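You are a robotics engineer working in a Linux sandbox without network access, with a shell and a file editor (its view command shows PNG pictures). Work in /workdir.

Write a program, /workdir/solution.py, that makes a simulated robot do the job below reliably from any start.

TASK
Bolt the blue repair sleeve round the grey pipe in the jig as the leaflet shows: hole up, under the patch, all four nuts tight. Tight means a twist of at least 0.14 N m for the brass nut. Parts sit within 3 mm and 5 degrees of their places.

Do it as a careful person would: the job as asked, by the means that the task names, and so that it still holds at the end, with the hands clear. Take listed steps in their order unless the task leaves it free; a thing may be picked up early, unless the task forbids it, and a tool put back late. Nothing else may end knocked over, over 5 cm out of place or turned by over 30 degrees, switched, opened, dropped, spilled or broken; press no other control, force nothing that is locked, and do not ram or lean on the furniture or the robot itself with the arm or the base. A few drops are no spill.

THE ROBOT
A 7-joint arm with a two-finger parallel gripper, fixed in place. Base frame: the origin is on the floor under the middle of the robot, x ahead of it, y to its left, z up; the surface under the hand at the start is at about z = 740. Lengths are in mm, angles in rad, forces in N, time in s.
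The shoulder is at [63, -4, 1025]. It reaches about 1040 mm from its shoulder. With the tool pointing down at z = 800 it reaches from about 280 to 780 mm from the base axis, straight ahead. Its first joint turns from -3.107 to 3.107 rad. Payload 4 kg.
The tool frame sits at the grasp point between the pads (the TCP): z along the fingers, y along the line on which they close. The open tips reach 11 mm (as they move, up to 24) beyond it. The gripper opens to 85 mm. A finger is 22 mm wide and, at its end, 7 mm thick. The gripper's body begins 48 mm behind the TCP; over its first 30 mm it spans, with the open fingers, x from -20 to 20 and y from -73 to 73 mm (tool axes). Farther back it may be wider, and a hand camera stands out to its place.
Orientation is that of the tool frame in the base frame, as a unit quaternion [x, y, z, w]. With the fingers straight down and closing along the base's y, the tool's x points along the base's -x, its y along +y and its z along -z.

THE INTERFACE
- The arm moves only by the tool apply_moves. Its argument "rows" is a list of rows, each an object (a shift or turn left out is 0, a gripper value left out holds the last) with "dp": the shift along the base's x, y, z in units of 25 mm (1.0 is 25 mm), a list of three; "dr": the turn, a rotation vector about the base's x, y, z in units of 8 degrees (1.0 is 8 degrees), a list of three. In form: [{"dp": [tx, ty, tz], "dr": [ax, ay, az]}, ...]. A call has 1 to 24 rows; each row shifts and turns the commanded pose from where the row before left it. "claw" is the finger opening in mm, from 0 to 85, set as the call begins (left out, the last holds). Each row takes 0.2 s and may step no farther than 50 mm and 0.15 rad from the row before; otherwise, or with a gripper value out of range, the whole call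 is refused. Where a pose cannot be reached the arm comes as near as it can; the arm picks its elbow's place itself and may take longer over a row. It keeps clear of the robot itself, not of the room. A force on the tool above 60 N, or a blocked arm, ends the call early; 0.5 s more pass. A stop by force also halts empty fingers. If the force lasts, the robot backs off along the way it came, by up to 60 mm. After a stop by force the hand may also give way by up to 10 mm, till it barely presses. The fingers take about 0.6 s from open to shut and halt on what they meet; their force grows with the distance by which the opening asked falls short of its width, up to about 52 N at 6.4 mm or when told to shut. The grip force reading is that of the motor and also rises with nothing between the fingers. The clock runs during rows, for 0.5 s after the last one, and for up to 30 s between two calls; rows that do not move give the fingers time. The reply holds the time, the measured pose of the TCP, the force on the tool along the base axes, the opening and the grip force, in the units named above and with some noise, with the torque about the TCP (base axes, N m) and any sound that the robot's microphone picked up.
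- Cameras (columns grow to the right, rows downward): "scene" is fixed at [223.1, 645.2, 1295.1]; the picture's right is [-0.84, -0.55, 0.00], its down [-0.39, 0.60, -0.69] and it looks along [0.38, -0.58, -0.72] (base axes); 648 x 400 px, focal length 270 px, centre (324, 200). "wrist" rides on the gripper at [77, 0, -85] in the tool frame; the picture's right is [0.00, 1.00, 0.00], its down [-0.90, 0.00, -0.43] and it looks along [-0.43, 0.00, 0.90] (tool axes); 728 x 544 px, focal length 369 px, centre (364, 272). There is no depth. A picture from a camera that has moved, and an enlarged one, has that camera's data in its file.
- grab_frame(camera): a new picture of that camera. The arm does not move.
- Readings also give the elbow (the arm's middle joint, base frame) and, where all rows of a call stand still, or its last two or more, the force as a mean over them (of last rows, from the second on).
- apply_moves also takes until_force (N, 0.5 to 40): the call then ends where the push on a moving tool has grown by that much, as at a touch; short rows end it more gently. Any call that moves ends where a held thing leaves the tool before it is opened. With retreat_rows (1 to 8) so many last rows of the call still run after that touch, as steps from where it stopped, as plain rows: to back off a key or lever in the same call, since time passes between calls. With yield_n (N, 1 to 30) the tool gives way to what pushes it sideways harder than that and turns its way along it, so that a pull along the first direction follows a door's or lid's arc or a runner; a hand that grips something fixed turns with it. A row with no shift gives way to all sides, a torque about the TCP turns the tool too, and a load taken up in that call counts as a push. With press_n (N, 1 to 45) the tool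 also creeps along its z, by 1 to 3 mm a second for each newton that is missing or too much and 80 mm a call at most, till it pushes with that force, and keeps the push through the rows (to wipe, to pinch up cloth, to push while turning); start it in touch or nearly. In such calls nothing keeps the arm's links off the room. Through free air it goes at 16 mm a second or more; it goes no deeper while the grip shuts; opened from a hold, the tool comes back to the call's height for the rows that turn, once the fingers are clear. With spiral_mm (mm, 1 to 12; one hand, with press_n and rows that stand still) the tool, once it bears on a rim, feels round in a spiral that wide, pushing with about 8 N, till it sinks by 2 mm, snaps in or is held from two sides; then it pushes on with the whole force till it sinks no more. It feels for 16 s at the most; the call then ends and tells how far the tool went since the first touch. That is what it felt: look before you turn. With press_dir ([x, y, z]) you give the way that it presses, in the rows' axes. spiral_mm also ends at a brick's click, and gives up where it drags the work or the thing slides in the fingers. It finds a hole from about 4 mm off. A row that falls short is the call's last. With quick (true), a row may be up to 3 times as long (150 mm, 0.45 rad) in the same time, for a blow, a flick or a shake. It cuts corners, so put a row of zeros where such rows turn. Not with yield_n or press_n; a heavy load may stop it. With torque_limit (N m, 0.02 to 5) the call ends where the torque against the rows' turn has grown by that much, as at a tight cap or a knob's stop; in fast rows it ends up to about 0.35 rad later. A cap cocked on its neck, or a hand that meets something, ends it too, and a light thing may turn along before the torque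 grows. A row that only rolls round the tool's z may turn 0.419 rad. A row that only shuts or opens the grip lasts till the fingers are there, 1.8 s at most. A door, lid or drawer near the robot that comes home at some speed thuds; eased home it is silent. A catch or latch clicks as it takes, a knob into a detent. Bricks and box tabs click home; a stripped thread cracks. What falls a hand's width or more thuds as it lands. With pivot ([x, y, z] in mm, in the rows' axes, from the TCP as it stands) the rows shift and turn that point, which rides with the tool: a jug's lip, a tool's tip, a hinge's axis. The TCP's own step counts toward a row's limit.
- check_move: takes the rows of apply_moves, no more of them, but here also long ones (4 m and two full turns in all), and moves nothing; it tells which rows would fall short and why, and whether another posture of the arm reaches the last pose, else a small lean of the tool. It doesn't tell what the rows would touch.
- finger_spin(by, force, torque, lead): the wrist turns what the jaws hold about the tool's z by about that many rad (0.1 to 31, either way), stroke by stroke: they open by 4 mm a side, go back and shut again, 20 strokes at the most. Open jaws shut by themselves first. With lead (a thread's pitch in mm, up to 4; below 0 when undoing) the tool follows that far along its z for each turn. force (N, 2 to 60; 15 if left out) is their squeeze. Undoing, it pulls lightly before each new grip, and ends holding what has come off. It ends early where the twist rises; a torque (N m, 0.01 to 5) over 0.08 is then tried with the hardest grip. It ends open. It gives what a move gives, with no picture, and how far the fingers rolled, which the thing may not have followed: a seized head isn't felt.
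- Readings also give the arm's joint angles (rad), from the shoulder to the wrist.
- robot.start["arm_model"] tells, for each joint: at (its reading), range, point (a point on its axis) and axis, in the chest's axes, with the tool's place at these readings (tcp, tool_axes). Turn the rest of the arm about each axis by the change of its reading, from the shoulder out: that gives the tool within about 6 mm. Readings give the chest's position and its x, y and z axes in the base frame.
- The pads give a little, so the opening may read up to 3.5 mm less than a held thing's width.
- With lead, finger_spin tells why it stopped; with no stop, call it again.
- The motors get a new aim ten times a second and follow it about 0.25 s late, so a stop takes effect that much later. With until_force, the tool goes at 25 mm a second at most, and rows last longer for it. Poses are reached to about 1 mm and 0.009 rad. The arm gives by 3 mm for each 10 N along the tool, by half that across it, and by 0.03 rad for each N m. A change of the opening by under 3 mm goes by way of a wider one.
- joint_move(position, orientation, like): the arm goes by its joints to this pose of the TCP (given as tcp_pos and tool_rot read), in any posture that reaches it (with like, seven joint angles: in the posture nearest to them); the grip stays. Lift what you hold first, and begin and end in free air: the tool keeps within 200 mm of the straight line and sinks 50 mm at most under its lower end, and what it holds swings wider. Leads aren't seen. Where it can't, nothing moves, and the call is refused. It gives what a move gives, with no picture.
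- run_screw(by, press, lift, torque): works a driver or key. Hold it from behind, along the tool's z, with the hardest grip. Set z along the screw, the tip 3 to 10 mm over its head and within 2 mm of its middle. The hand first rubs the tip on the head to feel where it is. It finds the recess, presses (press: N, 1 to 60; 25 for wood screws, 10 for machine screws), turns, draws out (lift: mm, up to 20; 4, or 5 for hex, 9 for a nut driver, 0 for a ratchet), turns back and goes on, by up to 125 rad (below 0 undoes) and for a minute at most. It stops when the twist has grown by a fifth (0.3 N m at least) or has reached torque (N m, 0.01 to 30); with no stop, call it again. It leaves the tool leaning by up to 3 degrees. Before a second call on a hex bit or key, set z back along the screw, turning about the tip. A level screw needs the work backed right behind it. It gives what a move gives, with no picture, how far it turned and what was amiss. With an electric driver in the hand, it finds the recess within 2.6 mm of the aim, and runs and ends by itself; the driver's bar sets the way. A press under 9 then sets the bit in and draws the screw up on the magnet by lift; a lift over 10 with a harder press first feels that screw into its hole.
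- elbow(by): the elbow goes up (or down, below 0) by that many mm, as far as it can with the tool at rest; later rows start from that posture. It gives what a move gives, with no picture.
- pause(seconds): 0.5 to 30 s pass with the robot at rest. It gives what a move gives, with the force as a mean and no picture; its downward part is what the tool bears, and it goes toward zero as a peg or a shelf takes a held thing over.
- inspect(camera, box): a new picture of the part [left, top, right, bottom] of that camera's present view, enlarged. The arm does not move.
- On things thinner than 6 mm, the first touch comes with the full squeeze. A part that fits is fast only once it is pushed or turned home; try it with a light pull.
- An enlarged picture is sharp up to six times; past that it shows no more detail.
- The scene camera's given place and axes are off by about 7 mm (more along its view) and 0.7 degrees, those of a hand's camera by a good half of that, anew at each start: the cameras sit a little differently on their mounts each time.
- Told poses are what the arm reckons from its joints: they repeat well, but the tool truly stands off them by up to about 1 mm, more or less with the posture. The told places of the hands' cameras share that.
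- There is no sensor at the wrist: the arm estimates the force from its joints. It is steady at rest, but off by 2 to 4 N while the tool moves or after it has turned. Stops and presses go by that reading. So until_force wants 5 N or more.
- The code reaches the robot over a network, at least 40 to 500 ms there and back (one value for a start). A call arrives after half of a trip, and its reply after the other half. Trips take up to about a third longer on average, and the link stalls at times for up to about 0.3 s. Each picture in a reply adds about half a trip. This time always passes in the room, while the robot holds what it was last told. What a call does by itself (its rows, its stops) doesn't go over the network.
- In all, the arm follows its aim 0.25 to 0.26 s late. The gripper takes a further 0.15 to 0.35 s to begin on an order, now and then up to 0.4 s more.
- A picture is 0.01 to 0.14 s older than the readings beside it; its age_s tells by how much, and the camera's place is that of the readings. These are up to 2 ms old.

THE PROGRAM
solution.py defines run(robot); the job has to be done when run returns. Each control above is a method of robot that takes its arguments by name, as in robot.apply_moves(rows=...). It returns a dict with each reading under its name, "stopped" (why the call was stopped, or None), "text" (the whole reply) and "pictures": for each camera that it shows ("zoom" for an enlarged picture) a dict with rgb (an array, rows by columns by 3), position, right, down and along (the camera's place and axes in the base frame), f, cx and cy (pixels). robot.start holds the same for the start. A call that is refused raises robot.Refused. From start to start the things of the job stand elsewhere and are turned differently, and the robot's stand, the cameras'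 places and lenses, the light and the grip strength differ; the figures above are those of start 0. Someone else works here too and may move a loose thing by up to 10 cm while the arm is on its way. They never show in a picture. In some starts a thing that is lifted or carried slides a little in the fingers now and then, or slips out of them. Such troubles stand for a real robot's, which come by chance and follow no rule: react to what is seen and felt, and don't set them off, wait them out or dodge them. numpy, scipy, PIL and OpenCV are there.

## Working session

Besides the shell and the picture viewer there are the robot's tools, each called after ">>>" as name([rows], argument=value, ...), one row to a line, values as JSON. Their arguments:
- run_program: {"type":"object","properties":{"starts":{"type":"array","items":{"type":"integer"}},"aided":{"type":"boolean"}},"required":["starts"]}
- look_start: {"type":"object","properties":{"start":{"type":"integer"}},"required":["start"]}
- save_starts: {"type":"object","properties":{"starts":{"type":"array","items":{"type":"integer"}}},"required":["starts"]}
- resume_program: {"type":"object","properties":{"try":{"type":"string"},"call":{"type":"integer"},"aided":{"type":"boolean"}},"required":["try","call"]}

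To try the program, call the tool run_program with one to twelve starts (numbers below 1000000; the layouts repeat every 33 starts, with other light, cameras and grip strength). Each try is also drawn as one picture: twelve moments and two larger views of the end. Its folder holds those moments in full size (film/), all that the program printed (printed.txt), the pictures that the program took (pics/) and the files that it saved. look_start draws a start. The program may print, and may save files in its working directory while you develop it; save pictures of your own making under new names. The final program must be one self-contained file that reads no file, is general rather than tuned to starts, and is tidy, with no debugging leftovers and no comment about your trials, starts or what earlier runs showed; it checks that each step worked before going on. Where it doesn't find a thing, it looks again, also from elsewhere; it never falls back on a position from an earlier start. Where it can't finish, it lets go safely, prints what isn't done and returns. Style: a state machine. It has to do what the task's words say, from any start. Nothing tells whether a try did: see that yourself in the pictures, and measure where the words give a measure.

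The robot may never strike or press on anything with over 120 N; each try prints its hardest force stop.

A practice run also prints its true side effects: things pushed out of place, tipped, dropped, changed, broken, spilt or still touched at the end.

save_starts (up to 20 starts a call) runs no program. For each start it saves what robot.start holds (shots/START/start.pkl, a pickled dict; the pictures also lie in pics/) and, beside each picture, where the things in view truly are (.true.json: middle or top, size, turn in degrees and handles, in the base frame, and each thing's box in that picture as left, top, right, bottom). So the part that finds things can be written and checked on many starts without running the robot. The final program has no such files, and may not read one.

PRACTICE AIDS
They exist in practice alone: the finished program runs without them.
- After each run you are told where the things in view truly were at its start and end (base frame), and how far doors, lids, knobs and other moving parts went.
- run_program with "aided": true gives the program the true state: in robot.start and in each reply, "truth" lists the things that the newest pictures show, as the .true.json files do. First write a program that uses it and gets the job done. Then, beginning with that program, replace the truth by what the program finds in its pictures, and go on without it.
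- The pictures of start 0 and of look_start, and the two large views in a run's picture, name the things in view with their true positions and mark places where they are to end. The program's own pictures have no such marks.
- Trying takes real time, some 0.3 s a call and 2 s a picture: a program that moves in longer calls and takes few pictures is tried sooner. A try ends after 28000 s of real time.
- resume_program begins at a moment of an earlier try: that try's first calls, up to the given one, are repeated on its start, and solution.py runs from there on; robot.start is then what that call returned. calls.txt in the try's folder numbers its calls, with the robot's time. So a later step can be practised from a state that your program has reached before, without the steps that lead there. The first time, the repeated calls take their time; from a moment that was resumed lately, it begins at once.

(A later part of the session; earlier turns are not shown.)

View /workdir/pics/m.png

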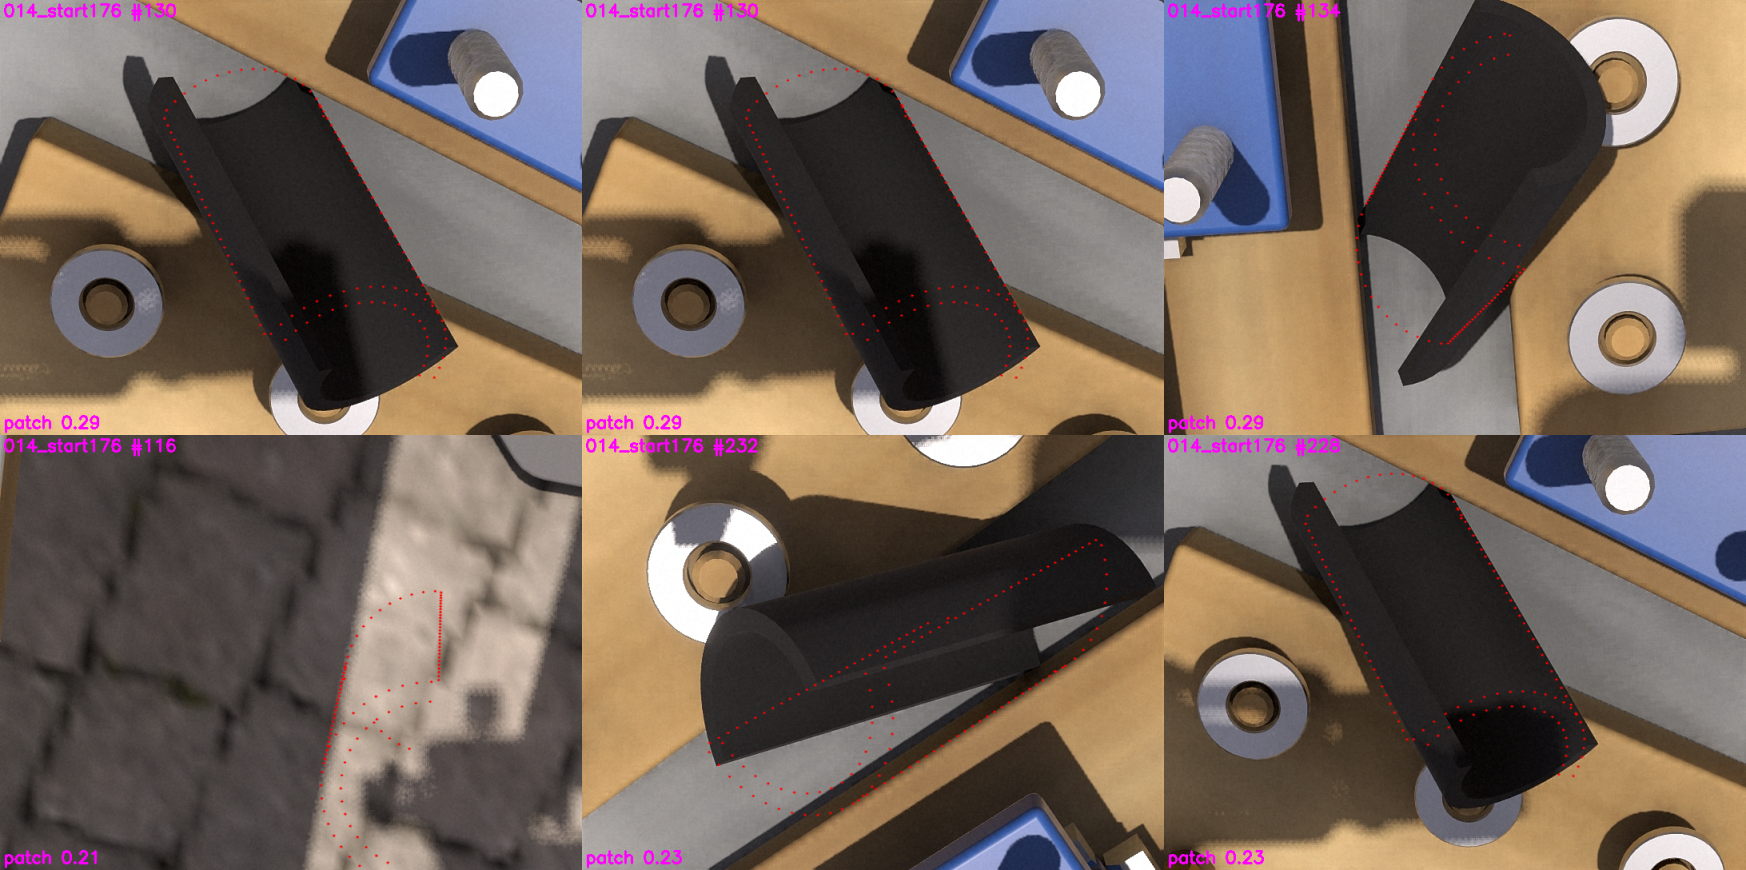

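```bash
cd /workdir; cat src/e_grips.py src/g_hand.py
```

```text
# ---------------------------------------------------------------- ways to grip the parts

# A pinch, in the part's frame: the tool's heading (at 0 the fingers close along y), the middle between the finger
# tips, the width there, how far the tool may lean about the closing line, and how unwelcome the pinch is.
# The tips go `press` deeper than planned, down to what the part lies on; they let it go `drop` over its seat (below 0
# they press it home). The middle is `over` from their lower corner, they lean about a point `pivot` up the fingers,
# and `rolls` turn the pinch about x.
Pinch = namedtuple("Pinch", "heading tips width lean cost press drop over pivot rolls", defaults=(0, 0, 11, 4, (0,)))
PINCHES = {
    "lower shell": [*(Pinch(90, (0, y, 8), 59.6, 30, abs(y) / 4) for y in (0, -20, 20, -29, 29)),
                    *(Pinch(0, (x, 0, 25), 69, 30, 14) for x in (-17, 17))],
    "upper shell": [Pinch(0, (0, 0, 10), 76.3, 4, 0), Pinch(90, (0, 0, 14.7), 60, 20, 12),
                    *(Pinch(90, (0, y, 2), 60, 20, 10) for y in (-30.5, 30.5)),
                    *(Pinch(0, (x, 0, 10), 80.6, 30, 14) for x in (-17, 17))],
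    "pipe": [Pinch(0, (x, 0, -5), 26.8, 20, cost, rolls=range(-45, 46, 5))
             for out, cost in ((53, 0), (48, 1), (59, 1), (65, 3), (0, 0), (24, 1)) for x in {-out, out}],
    "patch": [Pinch(90, (0, 0, 12), 56, 6, 0, drop=2), Pinch(90, (0, 0, 3.5), 56, 50, 10, pivot=20),
              *(Pinch(0, (x, 0, 3), 32, 30, 14 + abs(x) / 2, press=2, pivot=20) for x in (0, -4, 4, -9, 9, -16, 16))],
    "washer": [*(Pinch(heading, (0, 0, -3.5), 18.7, 12, 0, drop=3) for heading in range(0, 180, 15)),
               *(Pinch(heading, (0, 0, 0.8), 18.7, lean, cost, press=4.5, drop=2, over=over)
                 for heading in range(0, 180, 15) for lean, cost, over in ((9, 20, 11), (0, 28, 6.5)))],
    "nut": [Pinch(heading, (0, 0, -2.5), 13, 6, 0, drop=-3) for heading in (0, 60, 120)]}

# Pinches that will not seat a part, but get it out of a tight spot or tip it upright.
MAKESHIFTS = {
    "lower shell": [Pinch(90, (0, y, z), 59.6, 70, 40, rolls=(roll,))
                    for y in (-29, 29) for z, roll in ((8, 0), (-29, 180))],
    "upper shell": [Pinch(90, (0, y, z), 60, 70, 40, rolls=(roll,))
                    for y in (-30.5, 30.5) for z, roll in ((-5, 0), (-13, 180))],
    "pipe": [Pinch(0, (x, 0, -2.5), 26.8, 30, 30 + abs(x) / 4, rolls=range(-30, 31, 5)) for x in (0, -40, 40, -80, 80)],
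    "patch": [Pinch(0, (x, 0, z), 32.5, 70, 40, rolls=(roll,)) for x in (-8, 8) for z, roll in ((-7, 0), (-9, 180))],
    "washer": [Pinch(heading, (0, 0, z), 18.7, lean, 50, press=press, over=over, pivot=0)
               for heading in range(0, 180, 15)
               for z, lean, press, over in ((0.8, 55, 4.5, 2.5), (-8, 60, 2, 11), (-13, 50, 2, 19))],
    "nut": [*(Pinch(heading, (0, 0, z), 15 if heading % 60 else 13, 45, 35 + 4 * z + heading % 60, press=2, over=over)
              for heading, z, over in product(range(0, 180, 30), (-4, -1, 2), (3, 11, 19))),
            *(Pinch(heading, (0, 0, z), width, lean, cost + 4 * z, press=2, over=over, rolls=(-90, 90))
              for heading, width, lean, cost in ((90, 15, 55, 25), (0, 10, 30, 60))
              for z, over in product((-5.5, -1.5), (4, 8, 12, 18)))]}

# A grip: the tool's pose in the part's frame, and the opening with which the fingers go round the part.
Grip = namedtuple("Grip", "hold width opening cost press drop makeshift")


@lru_cache(maxsize=None)
def grips_of(kind, makeshift=False):
    """Every pinch, from both sides and at every lean; leaning fingers keep their lower corner at its height."""
    grips = []
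    for pinch in (MAKESHIFTS if makeshift else PINCHES)[kind]:
        leans = [lean for lean in (0, 2, 4, 6, 9, 12, 16, *range(20, 71, 5)) if lean <= pinch.lean]
        for flip, side, lean, roll, room in product((0, 180), SIDES, leans, pinch.rolls, (8, 4.5)):
            over = pinch.over * np.cos(lean * DEG) - pinch.pivot * np.sin(lean * DEG)
            tips = (turn(roll * DEG * X) @ pointing((pinch.heading + flip) * DEG, place=pinch.tips)
                    @ shift(-side * over) @ turn(side * lean * DEG * Y) @ shift(side * 11))
            end_unseen = apply(inverse(tips), SHAPES[kind].wire)[:, 0].max() > 85
            cost = pinch.cost + 2 * lean + abs(wrap(roll, 180)) / 3 + 2 * (8 - room) + 6 * end_unseen
            grips.append(Grip(tips @ shift(z=-tip_reach(pinch.width)), pinch.width,
                              min(pinch.width + room, FULLY_OPEN), cost, pinch.press, pinch.drop, makeshift))
    return grips


# ---------------------------------------------------------------- picking and placing

APPROACH = 55.0

# How far over its seat a part is clear of all that stands round it.
RISE = {"lower shell": 12, "pipe": 18, "patch": 31, "upper shell": 35, "washer": 14, "nut": 5}


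class Hand:
    """Takes parts and puts them down."""

    def __init__(self, bench):
        self.bench, self.arm = bench, bench.arm
        self.grip = None
        self.origin = None
        self.blocked = []

    @property
    def gripping(self):
        return self.arm.reading["gripper_force"] > 6 and self.arm.opening > 1.5

    def failures(self, tool):
        """How often the fingers have been in vain at about that pose."""
        return sum(distance(tool, bad) < 14 and abs(tool[:3, 1] @ bad[:3, 1]) > 0.95 for bad in self.blocked)

    def room(self, tool, opening, others):
        """The room that the hand has at a pose and on its way to it, up to 3 mm; below 0 if it cannot be there."""
        if -tool[2, 2] < np.cos(57 * DEG) or not self.arm.reaches(tool):
            return -1.0
        room = 3.0 if lowest(hand_at(tool, opening)) > self.bench.level else -1.0
        way = [(tool @ shift(z=-back), opening) for back in (0, 15, 35)]
        way += [(raised(tool @ shift(z=-APPROACH), up), min(opening + 20, FULLY_OPEN)) for up in (0, 45)]
        for stage in way:
            if room > 0:
                room = clearance(hand_at(*stage), others, room)
        return room

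    def plan(self, name, goals, grips):
        """The best of the grips on a part, and the one of goals(grip) to take it to; None if no grip will do."""
        arm, place, others = self.arm, self.bench.places[name], self.bench.others(name)
        roll, rooms, options, tried = arm.roll(), {}, [], set()

        def room(tool, opening):
            key = (*tool.round(2).flat, opening)
            if key not in rooms:
                rooms[key] = self.room(tool, opening, others)
            return rooms[key]

        for grip in grips:
            tool = place @ grip.hold
            if tool[2, 2] > -0.5:
                continue
            cost = grip.cost + abs(arm.roll(tool) - roll) + 30 * self.failures(tool)
            options += [(cost + extra, needed, grip, tool) for needed, extra in ((3.0, 0), (1.5, 10), (0.4, 30))]
        for _, needed, grip, tool in sorted(options, key=score_of):
            if room(tool, grip.opening) >= needed and id(grip) not in tried:
                tried.add(id(grip))
                if self.room(tool, grip.opening, [(shape_of(name), place)]) < 0.4:
                    continue
                for goal in sorted(goals(grip), key=lambda goal: abs(arm.roll(goal @ grip.hold) - arm.roll(tool))):
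                    if room(raised(goal, max(grip.drop, 0)) @ grip.hold, grip.opening) > 0.2:
                        return grip, goal
        return None

    def rake(self, name):
        """Draws a part out of a spot where no grip is free, pressing on its top with the tips of the shut fingers."""
        def gap(way, up, limit):
            return clearance([(shape, shift(*way + up * Z) @ place)], others, limit)

        arm, bench = self.arm, self.bench
        shape, place, others = shape_of(name), bench.places[name], bench.others(name)
        points = apply(place, shape.wire)
        top = points[points[:, 2] > points[:, 2].max() - 1.5]
        ways = [way for way in (apply(turn(yaw * DEG * Z), X) for yaw in range(0, 360, 15))
                if all(gap(out * way, 2, 1) > 0 for out in (6, 14, 22))]
        ways.sort(key=lambda way: -sum(gap(22 * way, up, up) for up in (12, 30)))
        for overlap, way, lean, quarter in product((12, 8, 5, 3.5, 2.5), ways[:6], (0, 4, 8), range(4)):
            out = ((top - top.mean(0)) @ way).max() + (11, 6.6)[quarter % 2] - overlap
            tips = pointing(np.arctan2(way[1], way[0]) + quarter * np.pi / 2, lean * DEG * np.cross(Z, way))
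            tool = shift(*top.mean(0) + out * way) @ tips @ shift(z=-tip_reach(0))
            if not self.failures(tool) and all(self.room(shift(*k * way) @ tool, 0, others) > 0.3 for k in (0, 22)):
                self.blocked.append(tool)
                bench.travel(arm.within_reach(tool @ shift(z=-APPROACH)), 0)
                arm.feel(tool @ shift(z=4), 6)
                arm.move(*(shift(*k * way - 3 * Z) @ arm.tool for k in (0, 22)), step=4)
                self.let_go()
                return bench.doubt(name, place, shift(*22 * way) @ place)
        raise Stuck(f"no grip on the {name} is free")

    def reach_for(self, name, planner):
        """Brings the open fingers round a part, by a plan that is made anew after each look; gives the goal."""
        arm, bench = self.arm, self.bench
        seen = False
        for _ in range(8):
            place, plan = bench.find(name), planner()
            if plan is None:
                self.rake(name)
                continue
            self.grip, goal = plan
            tool = place @ self.grip.hold
            above = arm.within_reach(tool @ shift(z=-APPROACH))
            if seen and distance(arm.aim, above) < 15 and np.linalg.norm(turn_between(arm.aim, above)) < 0.3:
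                arm.fly([above, arm.within_reach(tool @ shift(z=10 - APPROACH))], claw=self.grip.opening)
                arm.feel(raised(tool, -self.grip.press), 10)
                if distance(arm.tool, tool) > 2.5 + self.grip.press / 2:
                    self.blocked.append(tool)
                    raise Trouble(f"the fingers met something on their way to the {name}")
                return goal
            bench.travel(above, min(self.grip.opening + 20, FULLY_OPEN))
            seen = bench.confirm(name, place, leeway(shape_of(name), 4, 0.15 + 4 * np.hypot(*place[:2, 2])))
            seen = seen or bench.hidden(name, place)
            if not seen:
                bench.doubt(name)
        raise Trouble(f"the {name} is not where it was seen")

    def check_hold(self):
        """Looks how the part sits in the fingers, as it may have slid; gives its pose."""
        bench, name = self.bench, self.bench.held
        if not self.gripping:
            raise Trouble(f"the {name} has left the fingers")
        shape, view = shape_of(name), bench.close_up(name, self.arm.tool @ bench.in_hand)
        guess, tips = view.hand @ bench.in_hand, view.hand @ shift(z=tip_reach(self.arm.opening) - 4)
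        others = bench.around(name, guess)
        score, place = fit(shape, guess, [view], (1, 1, 0.05, 0.003, 0.003, 0.02), others, tips)
        for spread in ((3, 1, 3, 0.02, 0.1, 0.05), (10, 1, 8, 0.02, 0.4, 0.05)):
            slid = recognise(shape, guess, [view], spread, others, tips, rounds=7)
            if min(slid[0], agreement(shape, [place, slid[1]], [view], others)[1]) > score + 0.08:
                score, place = slid
        if score < sure(name) - 0.08:
            if self.grip.makeshift or bench.hidden(name, guess):
                return guess
            raise Trouble(f"the {name} does not sit well in the fingers")
        bench.in_hand = inverse(view.hand) @ place
        return place

    def take(self, name):
        """Closes the fingers, which brings the part midway between them."""
        arm, bench = self.arm, self.bench
        arm.claw(self.grip.width - 8)
        if not -4 < arm.opening - self.grip.width < 1.5:
            self.blocked.append(arm.tool)
            raise Trouble(f"the fingers did not close on the {name}")
        self.origin = bench.places[name]
        before = inverse(arm.tool) @ self.origin
        bench.held, bench.in_hand = name, shift(y=-(before @ self.grip.hold)[1, 3]) @ before
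        bench.pegged.pop(name, None)

    def tool_for(self, place, height):
        """The tool pose that holds the part that high over a place."""
        return raised(place, height) @ inverse(self.bench.in_hand)

    def lift(self):
        """Lifts the part straight up, or out of a tight spot the way that the fingers came."""
        aim = self.arm.aim
        self.arm.move(raised(aim @ shift(z=-30), 2) if self.grip.makeshift else raised(aim, 16), step=8)

    def carry(self, goal):
        """Brings the held part well over the goal, and gives the height from which it is to be lowered with care."""
        height = max(RISE[kind_of(self.bench.held)], self.grip.drop + 5)
        self.bench.travel(self.arm.within_reach(self.tool_for(goal, height + 16)))
        return height

    def put(self, goal):
        """Carries the held part to the goal and lowers it; if it catches, tries again a little to each side."""
        arm, bench, name = self.arm, self.bench, self.bench.held
        self.lift()
        self.check_hold()
        height = self.carry(goal)
        if name not in PARTS and sideways(goal, bench.places["jig"]) < 40:
            goal = bench.onto_stud(goal)
        for aside in ((0, 0), (0, 0), (1.3, 0), (-1.3, 0), (0, 1.3), (0, -1.3)):
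            self.check_hold()
            arm.move(arm.within_reach(self.tool_for(shift(*aside) @ goal, height)), step=6)
            arm.feel(self.tool_for(shift(*aside) @ goal, self.grip.drop), 8)
            if self.grip.makeshift:
                return
            part = self.check_hold()
            over = part[2, 3] - goal[2, 3]
            if sideways(part, goal) < (1.4 if name in NUTS else 2.5) and over < 2 + max(self.grip.drop, 0):
                return
            arm.fly([raised(arm.aim, max(height - over, 5))], step=8)
        raise Trouble(f"the {name} does not go down into its place")

    def twist(self, goal):
        """Turns the held part where it lies; for a long turn it is lifted a little."""
        twist = turn_between(goal, self.arm.aim @ self.bench.in_hand)
        angle = np.linalg.norm(twist)
        stages = [about(goal[:3, 3], share * twist) @ goal for share in np.linspace(1, 0, 3 + int(angle / 0.13))]
        self.arm.move(*(self.tool_for(stage, 8 * ramp(angle, 12 * DEG, 30 * DEG)) for stage in stages),
                      step=8, torque_limit=1.5)
        self.arm.feel(self.tool_for(goal, 0), 8)

    def let_go(self):
        """Opens the fingers and backs them out."""
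        arm, bench = self.arm, self.bench
        if bench.held:
            bench.note(bench.held, arm.tool @ bench.in_hand)
        bench.held = None
        if self.gripping:
            arm.claw(max(arm.opening + 4.5, self.grip.opening))
        if arm.aim[2, 3] < bench.level + 150:
            arm.fly([arm.within_reach(arm.aim @ shift(z=-back)) for back in (20, APPROACH)], step=15)

    def release(self, goal):
        """Lets the part go and sees where it stays; one that is set down tipped may topple."""
        bench, name = self.bench, self.bench.held
        self.let_go()
        if upright(name, goal)[2, 2] > 0.99:
            bench.verify(name, goal, leeway(shape_of(name), 3, 0.3, 1.5 if name == "patch" else 0.2))
        else:
            bench.doubt(name)

    def transfer(self, name, planner, mover):
        goal = self.reach_for(name, planner)
        self.take(name)
        mover(goal)
        self.release(goal)

    def empty(self):
        """After trouble: sets down what the fingers still hold, where it came from or else where it is."""
        arm, bench, name = self.arm, self.bench, self.bench.held
        origin, self.origin = self.origin, None
        if name and not self.gripping:
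            bench.doubt(name, bench.places[name], arm.tool)
            bench.held = None
            arm.claw(self.grip.opening)
        elif name and origin is not None:
            if sideways(arm.tool @ bench.in_hand, origin) > 4:
                self.lift()
                self.carry(raised(origin, 10))
            arm.feel(raised(arm.aim, origin[2, 3] - (arm.aim @ bench.in_hand)[2, 3] - 2), 8)
        elif name:
            arm.feel(raised(arm.aim, bench.level - arm.aim[2, 3]), 8)
        self.let_go()
```

```bash
cd /workdir; cat src/h_job.py
```

```text
# ---------------------------------------------------------------- the job

PITCH = 1.25
THREAD = STUD_TOP - AXIS_HEIGHT - BOSS_TOP - WASHER_HEIGHT
SNUG, TIGHT = 0.06, 0.25
PATIENCE = 12

# By how many degrees a part may be tipped when it is put aside, best first: for small parts, and for the others.
TIPS = [(0, 180), (-30, 30, -150, 150), (-90, 90)], [(0,), (0, -30, 30), (-90, 90), (180,)]


def turned(place, step):
    """The pose turned about its z by every multiple of `step` degrees."""
    return [place @ turn(yaw * DEG * Z) for yaw in range(0, 360, step)]


def unroll(name, grip):
    """The turn that sets a part under the fingers that hold it: the pipe may be put down at any roll."""
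    return turn(np.arctan2(-grip.hold[1, 2], -grip.hold[2, 2]) * X * (name == "pipe"))


class Job:
    """The state machine: each state is a method that does one step, checks it and gives the next state."""

    def __init__(self, robot):
        self.arm = Arm(robot)
        self.bench = Bench(self.arm)
        self.hand = Hand(self.bench)
        self.mishaps = (Trouble, robot.Refused)
        self.troubles = Counter()
        self.untried = list(NUTS)
        self.trued = 0.0

    def run(self):
        state = self.survey
        while state:
            try:
                state = state()
            except self.mishaps as trouble:
                print(f"{state.__name__}: {trouble}")
                self.troubles[self.at_work()] += 4 if isinstance(trouble, Stuck) else 1
                state = self.recover if self.troubles[self.at_work()] < PATIENCE else self.give_up

    # ---- what is done and what is left

    def seat(self, name):
        """The pose of a part in the finished sleeve."""
        if name == "lower shell":
            return self.bench.places["jig"] @ shift(z=PLATE_TOP)
        lower = self.bench.places["lower shell"]
        axis = flat(*lower[:2, 3], self.bench.level + PLATE_TOP + AXIS_HEIGHT, yaw_of(lower))
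        if name in PARTS:
            return axis
        return axis @ shift(*STUDS[int(name[-1]) - 1], BOSS_TOP + WASHER_HEIGHT * (name in NUTS) + standing(name))

    def seated(self, name):
        if name not in self.bench.places:
            return False
        off = inverse(self.seat(name)) @ self.bench.places[name]
        if name not in PARTS:
            return np.linalg.norm(off[:2, 3]) < 5 and abs(off[2, 3]) < 2.2
        return np.linalg.norm(off[:3, 3]) < 2.5 and max(angle_between(off[:3, 2], Z), abs(off[1, 0])) < 3.5 * DEG

    def left(self):
        """The parts that are still to be fitted, in their order."""
        return list(dropwhile(self.seated, PARTS + WASHERS + NUTS))

    def at_work(self):
        return (*self.left(), *self.untried, None)[0]

    # ---- plans

    def seating(self, name):
        """A plan that takes a part to its seat."""
        seats = turned(self.seat(name), 180 if name in PARTS else 15)
        return self.hand.plan(name, lambda grip: [seat @ unroll(name, grip) for seat in seats], grips_of(kind_of(name)))

    def parking(self, name):
        """A plan that puts a part aside, out of the way or to be gripped anew, and as near upright as it can."""
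        def goals(grip):
            for tip in tips:
                stance = resting(name, tip * DEG * (Y if name == "patch" else X)) @ unroll(name, grip)
                if (stance @ grip.hold)[2, 2] < -0.5:
                    fall = max(1 - lowest(hand_at(stance @ grip.hold, grip.width)), 0)
                    if fall < (1 if abs(tip) == 90 else 12):
                        yield from (spot @ raised(stance, fall - standing(name)) for spot in spots)

        bench, kind = self.bench, kind_of(name)
        grips = [grip._replace(drop=0, cost=grip.cost + 70 * np.sum(lean_of(bench.places[name] @ grip.hold) ** 2))
                 for grip in grips_of(kind) + grips_of(kind, makeshift=True)]
        places = bench.bare_places(name)[:4]
        if name == "pipe" and "pipe rest" in bench.places:
            places = [bench.places["pipe rest"] @ shift(x, 0, REST_HEIGHT) for x in (-20, 20)] + places
        for tips, place in product(TIPS[name in PARTS], places):
            spots = turned(place, 180 if name in PARTS and tips == (0,) else 15)
            plan = self.hand.plan(name, goals, grips)
            if plan:
                return plan
        return None

    def rolling(self, seat, wanted):
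        """A plan that rolls the seated pipe by as much of the wanted angle as one grip allows."""
        ends = [grip for grip in grips_of("pipe") if abs(grip.hold[0, 2]) < 0.01
                and grip.hold[0, 3] * grip.hold[0, 0] < -40]
        for step in np.unique(np.minimum(abs(wanted), np.arange(80, 0, -10) * DEG))[::-1] * np.sign(wanted):
            grips = [grip._replace(cost=grip.cost + 10 * angle_between((turn(step * X) @ grip.hold)[:3, 2], -Z))
                     for grip in ends]
            plan = self.hand.plan("pipe", lambda grip: [seat @ turn(step * X)], grips)
            if plan:
                return plan
        return None

    def spinning(self, name, places):
        """A plan that holds a nut as squarely as it can at one of the places."""
        return self.hand.plan(name, lambda grip: places, [it._replace(cost=5 * it.cost) for it in grips_of("nut")])

    # ---- steps that several states share

    def install(self, name):
        """Puts a part in its seat, by way of a bare place if no one grip serves for both taking and seating it."""
        for _ in range(6):
            self.bench.find(name)
            if self.seated(name):
                return
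            self.hand.transfer(name, lambda: self.seating(name) or self.parking(name), self.hand.put)
        raise Trouble(f"the {name} is not in its seat")

    def over_pipe(self, *alongs):
        """Looks down on the seated pipe; gives its seat, and how to read its wall at each of those ways along it."""
        def lookout(seat):
            return arm.within_reach(seat @ pointing(0, place=(-48, 0, 75)))

        arm, bench = self.arm, self.bench
        seat = min(turned(self.seat("pipe"), 180), key=lambda seat: abs(arm.roll(lookout(seat))))
        others, stretches = bench.around("pipe", seat), []
        bench.travel(lookout(seat), 60)
        if not bench.confirm("pipe", seat, leeway(SHAPES["pipe"], 3)):
            raise Trouble("the pipe is not in its seat")
        for along in alongs:
            view = arm.look(apply(seat @ shift(along), list(product((-14, 14), (-14, 14), (0, 14)))))
            pipe = fit(SHAPES["pipe"], bench.places["pipe"], [view], (0, 1, 0.1, 0, 0, 0.005), others)[1]
            stretches.append((pipe @ shift(along), view, others))
        return seat, stretches

    def start_nut(self, name):
        """Brings a nut onto its stud, unless it is there, and leaves the fingers round it."""
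        bench, hand, top = self.bench, self.hand, raised(self.seat(name), THREAD)

        def on_stud():
            return sideways(bench.places[name], top) < 4 and bench.places[name][2, 3] < top[2, 3] + 1

        def planner():
            if on_stud():
                return self.spinning(name, [bench.places[name]])
            return self.spinning(name, turned(top, 15)) or self.parking(name)

        for _ in range(6):
            goal = hand.reach_for(name, planner)
            if on_stud():
                return
            hand.take(name)
            hand.put(goal)
            if distance(goal, top) < 1 and abs(bench.in_hand[0, 3]) < 1.5 and abs(bench.in_hand[2, 2]) > 0.99:
                bench.note(name, self.arm.tool @ bench.in_hand)
                bench.held = None
                return
            hand.release(goal)
        raise Trouble(f"the {name} cannot be brought to its stud")

    def screw(self, name, torque):
        """Turns a nut down onto its washer, until it takes that torque."""
        self.start_nut(name)
        arm, bench = self.arm, self.bench
        for _ in range(6):
            reply = arm.call("finger_spin", by=31, force=20, lead=PITCH, torque=torque)
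            turns = reply["fingers rolled"] / (2 * np.pi)
            height = max(bench.places[name][2, 3] - PITCH * turns, self.seat(name)[2, 3])
            tips = apply(arm.tool, tip_reach(self.hand.grip.width) * Z)
            if not bench.confirm(name, flat(*tips[:2], height, heading_of(arm.tool)), (3, 3, 3, 0, 0, 0.5)):
                raise Trouble(f"the {name} is not on its stud")
            if "twist" in (reply["stopped"] or ""):
                if not self.seated(name):
                    raise Trouble(f"the {name} binds above its washer")
                self.hand.let_go()
                return
            arm.move(shift(*(bench.places[name][:3, 3] - 2.5 * Z - tips)) @ arm.aim)
        raise Trouble(f"the {name} does not come tight")

    # ---- the states

    def survey(self):
        self.bench.home()
        self.bench.survey(70 + 4 * sum(self.troubles.values()) % 50)
        return self.clear_jig

    def clear_jig(self):
        """Puts aside the parts that lie on the jig before their turn; a stray patch would hide the hole."""
        bench, space = self.bench, Shape()
        space.box((-78, 78), (-45, 45), (PLATE_TOP, 80), 0)
        for name in reversed(PARTS):
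            if name in bench.missing:
                bench.find(name)
        early = [name for k, name in enumerate(self.left()) if name in bench.places and (k or name == "patch")]
        for name in sorted(set(early) & set(PARTS), key=lambda name: -bench.places[name][2, 3]):
            if clearance([(shape_of(name), bench.places[name])], [(space, bench.places["jig"])], 1) < 0:
                self.hand.transfer(name, lambda: self.parking(name), self.hand.put)
        return self.lower_shell

    def lower_shell(self):
        self.install("lower shell")
        return self.pipe

    def pipe(self):
        self.install("pipe")
        return self.patch if self.seated("patch") else self.hole_up

    def hole_up(self):
        """Rolls the pipe, always the same way, until the hole shows, and then until it is on top."""
        for _ in range(18):
            seat, [stretch] = self.over_pipe(0)
            roll = hole_roll(*stretch)
            if roll is not None and abs(roll) < 2.5 * DEG and distance(self.bench.places["pipe"], seat) < 2:
                return self.patch
            wanted = -np.pi * np.sign(seat[1, 0]) if roll is None else -roll
            self.hand.transfer("pipe", lambda: self.rolling(seat, wanted), self.hand.twist)
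        raise Stuck("the hole does not come up")

    def patch(self):
        self.install("patch")
        self.bench.verify("lower shell", self.bench.places["lower shell"], leeway(SHAPES["lower shell"], 1))
        return self.upper_shell if self.seated("lower shell") else self.clear_jig

    def upper_shell(self):
        self.install("upper shell")
        return self.washers

    def washers(self):
        for name in WASHERS:
            self.install(name)
        return self.nuts

    def nuts(self):
        for name in NUTS:
            if not self.seated(name):
                self.screw(name, SNUG)
        return self.tighten

    def tighten(self):
        """Tightens the nuts, crosswise."""
        while self.untried:
            self.screw(self.untried[0], TIGHT)
            self.untried.pop(0)
        return self.true_up

    def true_up(self):
        """Turning the nuts can roll the pipe a little; its seam tells how far the hidden hole is from the top."""
        for _ in range(3):
            seat, stretches = self.over_pipe(-41, 41)
            roll = seam_roll(stretches) or 0.0
            wanted = np.clip(self.trued - roll, -10 * DEG, 10 * DEG) - self.trued
            if abs(wanted) < 3.2 * DEG and distance(self.bench.places["pipe"], seat) < 2:
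                break
            self.hand.transfer("pipe", lambda: self.rolling(seat, wanted), self.hand.twist)
            self.trued += wanted
        return self.finish

    def finish(self):
        """Sees from all round that the bolted sleeve still sits in the jig, which leaves the hand high over it."""
        self.bench.doubt("upper shell")
        self.install("upper shell")
        print("The sleeve is bolted on.")

    def recover(self):
        """Empties the hand, and doubts the part at work and the loose one under it, which it may have knocked."""
        name = self.at_work()
        self.hand.empty()
        if self.bench.chart is None:
            return self.survey
        if self.arm.joints[5] < 0:
            self.bench.home()
        self.bench.doubt(name)
        if name not in PARTS:
            return self.washers
        if name in PARTS[1:] and sideways(self.bench.find(name), self.seat(name)) > 50:
            self.bench.doubt(PARTS[PARTS.index(name) - 1])
        return self.clear_jig

    def give_up(self):
        for _ in range(3):
            with suppress(*self.mishaps):
                self.hand.empty()
                break
        print("Not done:", ", ".join([f"fitting the {name}" for name in self.left()]
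                                     + [f"tightening the {name}" for name in self.untried]) or "the last checks")


def run(robot):
    Job(robot).run()
```

```bash
cd /workdir; cat dev/x5.py dev/s14.py dev/hooks2.py; cat dev/ed.py; sed -n 1,110p src/a_geometry.py
```

```text
# dev: scenarios
exec(SCEN)
_fly=Arm.fly
def fly(s,poses,**o):
    poses=list(poses); j=JOB[0]; d=DROPS.get(layout(s.robot),{}).get(j.bench.held)
    if d and len(poses)>2:
        f=d.pop(0)
        if f is not None:
            P=np.array([p[:2,3] for p in poses]); L=np.linalg.norm(P-P[0],axis=1)
            k=max(1,int(np.searchsorted(L,f*L[-1]))); 
            mid=poses[k].copy(); mid[:2,3]=P[0]+f*(P[-1]-P[0])
            _fly(s,poses[:k]+[mid]); log('INJECT drop',j.bench.held,f,s.tool[:3,3])
            s.claw(j.hand.grip.width+9); s.claw(j.hand.grip.width-8); _fly(s,poses[k:],**o); return
    _fly(s,poses,**o)
Arm.fly=fly
_fin=Job.finish
def finish(s):
    _fin(s)
    for k in range(2):
        v=s.arm.look(); log('FINAL',[(t['name'][-5:],t['tilt']) for t in v.truth if t['name'] in('holed grey pipe','rubber patch','arched upper shell','studded lower shell')])
        if k<1: s.arm.call('pause',seconds=20)
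Job.finish=finish
SKIP=set()
_seated=Job.seated
Job.seated=lambda s,n: n in SKIP or _seated(s,n)
_inst=Job.install
Job.install=lambda s,n: None if n in SKIP else _inst(s,n)
_gu=Job.give_up
def give_up(s):
    _gu(s); n=s.at_work()
    if n and n not in PARTS:
        log('SKIP',n); SKIP.add(n); SKIP.add('nut '+n[-1]); s.untried[:]=[u for u in s.untried if u not in SKIP]; return s.washers
Job.give_up=give_up
_rake=Hand.rake
def rake(s,name):
    log('RAKE',name,ps(s.bench.places[name]),'#%d'%s.arm.robot.n); return _rake(s,name)
Hand.rake=rake
_ws=Job.washers
def washers(s):
    f=FALSE.get(layout(s.arm.robot),{}).pop('peg board',None)
    if f is not None: s.bench.note('peg board',shift(*f)@s.bench.places['peg board']); log('INJECT false peg board')
    return _ws(s)
Job.washers=washers
_ls=Job.lower_shell
def lower_shell(s):
    for n in PARTS:
        f=FALSE.get(layout(s.arm.robot),{}).pop(n,None)
        if f is not None: s.bench.places[n]=shift(*f)@s.bench.places[n]; log('INJECT false',n)
    return _ls(s)
Job.lower_shell=lower_shell
_take=Hand.take
def take(s,name):
    f=OFFC.get(layout(s.arm.robot),{}).pop(name,None)
    if f is not None: log('INJECT off-centre',name,f); s.arm.move(s.arm.aim@shift(*f)); s.bench.places[name]=shift(*s.arm.aim[:3,:3]@np.array(f,float))@s.bench.places[name]
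    return _take(s,name)
Hand.take=take

SCEN='''
DROPS={}
for L in range(21):
    rng=np.random.default_rng(1400+L); DROPS[L]={n:[float(np.clip(rng.uniform(-.1,1.15),0.001,.999))] for n in WASHERS+NUTS}
FALSE={};OFFC={}
def hole_up(s): return s.patch
Job.hole_up=hole_up
def screw(s,name,tq):
    s.start_nut(name); r=s.arm.call("finger_spin", by=5, force=20, lead=PITCH, torque=tq); s.hand.let_go(); v=s.arm.look()
    log('STARTED',name,tru(name,s.seat(name))); SKIP.add(name); s.untried.remove(name)
Job.screw=screw
def true_up(s): s.bench.view(s.bench.places['jig'][:3,3]-40*X,0,350)
Job.true_up=true_up
'''

# ---- tracing of the real program (dev only); goes after hooks.py
STATE={'fits':[],'notes':[]}
JOB=[None]
def _wrap(cls,name,post=None,pre=None):
    f=getattr(cls,name) if cls else globals()[name]
    def g(*a,**k):
        if pre: pre(*a,**k)
        t=time.process_time(); o=f(*a,**k)
        if post: post(o,time.process_time()-t,*a,**k)
        return o
    g.__name__=name
    if cls: setattr(cls,name,g)
    else: globals()[name]=g
def ps(T): return f'[{T[0,3]:.1f} {T[1,3]:.1f} {T[2,3]:.1f}] yaw {yaw_of(T)/DEG:.1f} tilt {angle_between(T[:3,2],Z)/DEG:.1f}'
TN={'studded lower shell':'lower shell','arched upper shell':'upper shell','rubber patch':'patch','holed grey pipe':'pipe','peg board':'peg board','pipe rest':'pipe rest','wrench block':'wrench','thick washer':'washer','brass nut':'nut'}
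def tru(name,T,truth=None):
    c=[t for t in (JOB[0].arm.robot.truth if truth is None else truth) if TN.get(t['name'])==kind_of(name)]
    if not c: return ''
    t=min(c,key=lambda t:np.linalg.norm(T[:2,3]-t['centre'][:2])); return f"truth {t['centre']} {t['yaw']:.0f} tilt {t['tilt']} d={np.linalg.norm(T[:2,3]-t['centre'][:2]):.1f}"
def _init(o,t,s,r): JOB[0]=s
_wrap(Job,'__init__',_init)
def _look(o,t,s,*a,**k): o.n=s.robot.n; o.truth=s.robot.truth; STATE['last']=o.n
_wrap(Arm,'look',_look)
def _rec(o,t,shape,guess,views,*a,**k): STATE['rec']=(o,[v.n for v in views]); STATE['scores'].append(o[0]); STATE.setdefault('recs',[]).append(STATE['rec'])
STATE['scores']=[]
_wrap(None,'recognise',_rec); _wrap(None,'locate',_rec)
def _conf(tag):
    def f(o,t,s,name,guess,*a,**k):
        (sc,T),ns=max(STATE['recs'],key=lambda r:r[0][0]); ns=STATE['recs'][0][1]; T=s.places[name] if o else T; STATE['fits'].append((ns,name,T,sc))
        log(f'{tag} {name} {o} {sc:.2f} {ps(T)} off {(T-guess)[:3,3]} {tru(name,T)} #{ns[-1]} {t:.1f}s')
    return f
_wrap(Bench,'confirm',_conf('CONFIRM'),lambda *a,**k:STATE.update(recs=[])); _wrap(Bench,'examine',_conf('EXAMINE'),lambda *a,**k:STATE.update(recs=[]))
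_ch=Hand.check_hold
def _check(h):
    s=h.bench; H=s.in_hand; t=time.process_time(); STATE['scores']=[]
    try: o=_ch(h)
    except Trouble:
        (sc,T),ns=STATE['rec']; STATE['fits'].append((ns,s.held,T,sc)); log(f'HOLD-FAIL {s.held} {np.array(STATE["scores"])} {tru(s.held,T)} #{ns[-1]}'); raise
    (sc,T),ns=STATE['rec']; STATE['fits'].append((ns,s.held,o,sc))
    log(f'HOLD {s.held} {np.array(STATE["scores"])} moved {(s.in_hand-H)[:3,3]} {turn_between(H,s.in_hand)/DEG} {ps(o)} {tru(s.held,o)} #{ns[-1]} {time.process_time()-t:.1f}s'); return o
Hand.check_hold=_check
def _gen(n):
    f=globals()[n]
    def g(*a,**k):
        for o in f(*a,**k): STATE['det'].append(round(float(o[0]),2)); yield o
    globals()[n]=g
_gen('detect_large'); _gen('detect_fallen')
def _det(o,t,s,name,views,*a,**k):
    truth=[x for v in views for x in v.truth]
    log(f'DETECT {name} {sorted(STATE["det"])[::-1][:4]} '+(f'{ps(o[0])} {tru(name,o[0],truth)}' if o else 'NONE')+f' {t:.1f}s')
_wrap(Bench,'detect',_det,lambda *a,**k:STATE.update(det=[]))
def _cal(o,t,jig,views,*a):
    e=inverse(views[0].mount.told)@views[0].mount.pose; log(f'CAL {ps(o)} {agreement(SHAPES["jig"],[o],views)[0]:.2f} mount {e[:3,3]} {turn_between(np.eye(4),e)/DEG} {t:.1f}s')
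_wrap(None,'calibrate',_cal)
def _plan(o,t,s,name,*a,**k):
    log(f'PLAN {name} {t:.1f}s '+('NONE' if o is None else f'hold {o[0].hold[:3,3]} z {o[0].hold[:3,2]} w {o[0].width} op {o[0].opening} cost {o[0].cost:.0f} goal {ps(o[1])}'))
_wrap(Hand,'plan',_plan)
_wrap(None,'hole_roll',lambda o,t,pipe,*a:log('ROLL',None if o is None else round(o/DEG,1),tru('pipe',pipe)))
_wrap(None,'seam_roll',lambda o,t,st:log('SEAM',None if o is None else round(o/DEG,1),tru('pipe',st[0][0]),'#%d'%STATE['last']))
_wrap(Job,'screw',lambda o,t,s,name,tq:log('SCREWED',name,tq))
_wrap(None,'fit',lambda o,t,*a,**k:STATE.update(fit=o))
def _stud(o,t,s,goal):
    sc,T=STATE['fit']; STATE['fits'].append(([STATE['last']],'stud',T,sc))
    lo=[x for x in s.arm.robot.truth if x['name']=='studded lower shell']; tr=''
    if lo:
        P=apply(flat(*lo[0]['centre'],lo[0]['yaw']*DEG),[(*q,0) for q in STUDS])[:,:2]-o[:2,3]; tr=P[np.linalg.norm(P,axis=1).argmin()]
    log(f'STUD {sc:.2f} shift {(T-goal)[:2,3]} truth-found {tr} #{STATE["last"]}')
_wrap(Bench,'onto_stud',_stud)
_wrap(Arm,'register',lambda o,t,s,v:log('REGISTER bias',s.bias,'told',(s.mount.told-NOMINAL_MOUNT)[:3,3]))
def _snap(s,tag):
    b=s.bench; STATE['notes'].append((tag,s.arm.robot.n,dict(places=dict(b.places),pegged=dict(b.pegged),missing=dict(b.missing),level=b.level),dict(aim=s.arm.aim,bias=s.arm.bias,told=s.arm.mount.told),list(s.untried)))
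    STATE.update(told=s.arm.mount.told,mount=s.arm.mount.pose,cast=s.arm.mount.cast,places=b.places,level=b.level); pickle.dump({**STATE,'rec':None},open('state.pkl','wb'))
    if b.chart is not None and not os.path.exists('chart.pkl'): pickle.dump(b.chart.__dict__,open('chart.pkl','wb'))
import os
for _n in ('survey','clear_jig','lower_shell','pipe','hole_up','patch','upper_shell','washers','nuts','true_up','tighten','finish','recover','give_up'):
    if hasattr(Job,_n): _wrap(Job,_n,pre=lambda s,_n=_n:(log('=====',_n,s.arm.reading['clock'],'#%d'%s.arm.robot.n),_snap(s,_n)))
_ti=Trouble.__init__
def _tr(s,m): _ti(s,m); log('TROUBLE',m)
Trouble.__init__=_tr
_run2=run
def run(robot):
    import resource
    _run2(robot); j=JOB[0]; _snap(j,'end'); log('END',j.left(),'cpu',round(time.process_time()),'MB',resource.getrusage(0).ru_maxrss//1024)
def edit(f,*pairs):
    p='/workdir/src/'+f; s=open(p).read()
    for a,b in zip(pairs[::2],pairs[1::2]):
        if isinstance(a,tuple):
            i=s.index(a[0]); j=s.index(a[1],i) if a[1] else len(s); s=s[:i]+b+s[j:]
        else:
            assert s.count(a)==1,(s.count(a),a); s=s.replace(a,b)
    open(p,'w').write(s)
from collections import Counter, namedtuple
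from contextlib import suppress
from functools import cached_property, lru_cache
from itertools import dropwhile, product

import cv2
import numpy as np
from scipy.spatial.transform import Rotation

DEG = np.pi / 180
X, Y, Z = np.eye(3)


# ---------------------------------------------------------------- poses

def unit(v):
    v = np.asarray(v, float)
    return v / (np.linalg.norm(v, axis=-1, keepdims=True) + 1e-12)


def wrap(angle, period=2 * np.pi):
    return (angle + period / 2) % period - period / 2


def pose(rotation=np.eye(3), place=(0, 0, 0)):
    T = np.eye(4)
    T[:3, :3], T[:3, 3] = rotation, place
    return T


def shift(x=0.0, y=0.0, z=0.0):
    return pose(place=(x, y, z))


def turn(vector):
    return pose(cv2.Rodrigues(np.array(vector, float))[0])


def flat(x, y, z, yaw):
    return shift(x, y, z) @ turn(yaw * Z)


def nudge(six):
    """The pose of a shift (first three numbers) and a turn (last three); for rows of six, one pose each."""
    six = np.asarray(six, float)
    T = np.tile(np.eye(4), (*six.shape[:-1], 1, 1))
    T[..., :3, :3], T[..., :3, 3] = Rotation.from_rotvec(six[..., 3:6]).as_matrix(), six[..., :3]
    return T


def inverse(T):
    return pose(T[:3, :3].T, -T[:3, :3].T @ T[:3, 3])


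def apply(T, points):
    return np.asarray(points, float) @ T[:3, :3].T + T[:3, 3]


def turn_between(A, B):
    """The rotation vector, in base axes, that turns pose A into pose B."""
    return Rotation.from_matrix(B[:3, :3] @ A[:3, :3].T).as_rotvec()


def raised(place, height):
    return shift(z=height) @ place


def about(point, vector):
    """A turn by the rotation vector about a line through the point."""
    return shift(*point) @ turn(vector) @ shift(*-np.asarray(point))


def yaw_of(T):
    return np.arctan2(T[1, 0], T[0, 0])


def angle_between(a, b):
    return np.arccos(np.clip(unit(a) @ unit(b), -1, 1))


def swing(a, b):
    """The shortest rotation vector that takes direction a to direction b."""
    return unit(np.cross(a, b)) * angle_between(a, b)


def distance(A, B):
    return np.linalg.norm(A[:3, 3] - B[:3, 3])


def sideways(A, B):
    return np.linalg.norm(A[:2, 3] - B[:2, 3])


# ---------------------------------------------------------------- shapes

class Shape:
    """A rigid thing: edges to seek in pictures, and convex solids that hide and obstruct."""

    def __init__(self, spacing=2.5):
        self.spacing = spacing
        self.edges = np.zeros((0, 7))
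        self.rods = []
        self.solids = []
        self.corners = []
        self.wire = np.zeros((0, 3))

    def _add(self, points, tangents, weight):
        if weight:
            tangents = np.broadcast_to(tangents, points.shape)
            self.edges = np.vstack([self.edges, np.c_[points, tangents, np.full(len(points), weight)]])
```

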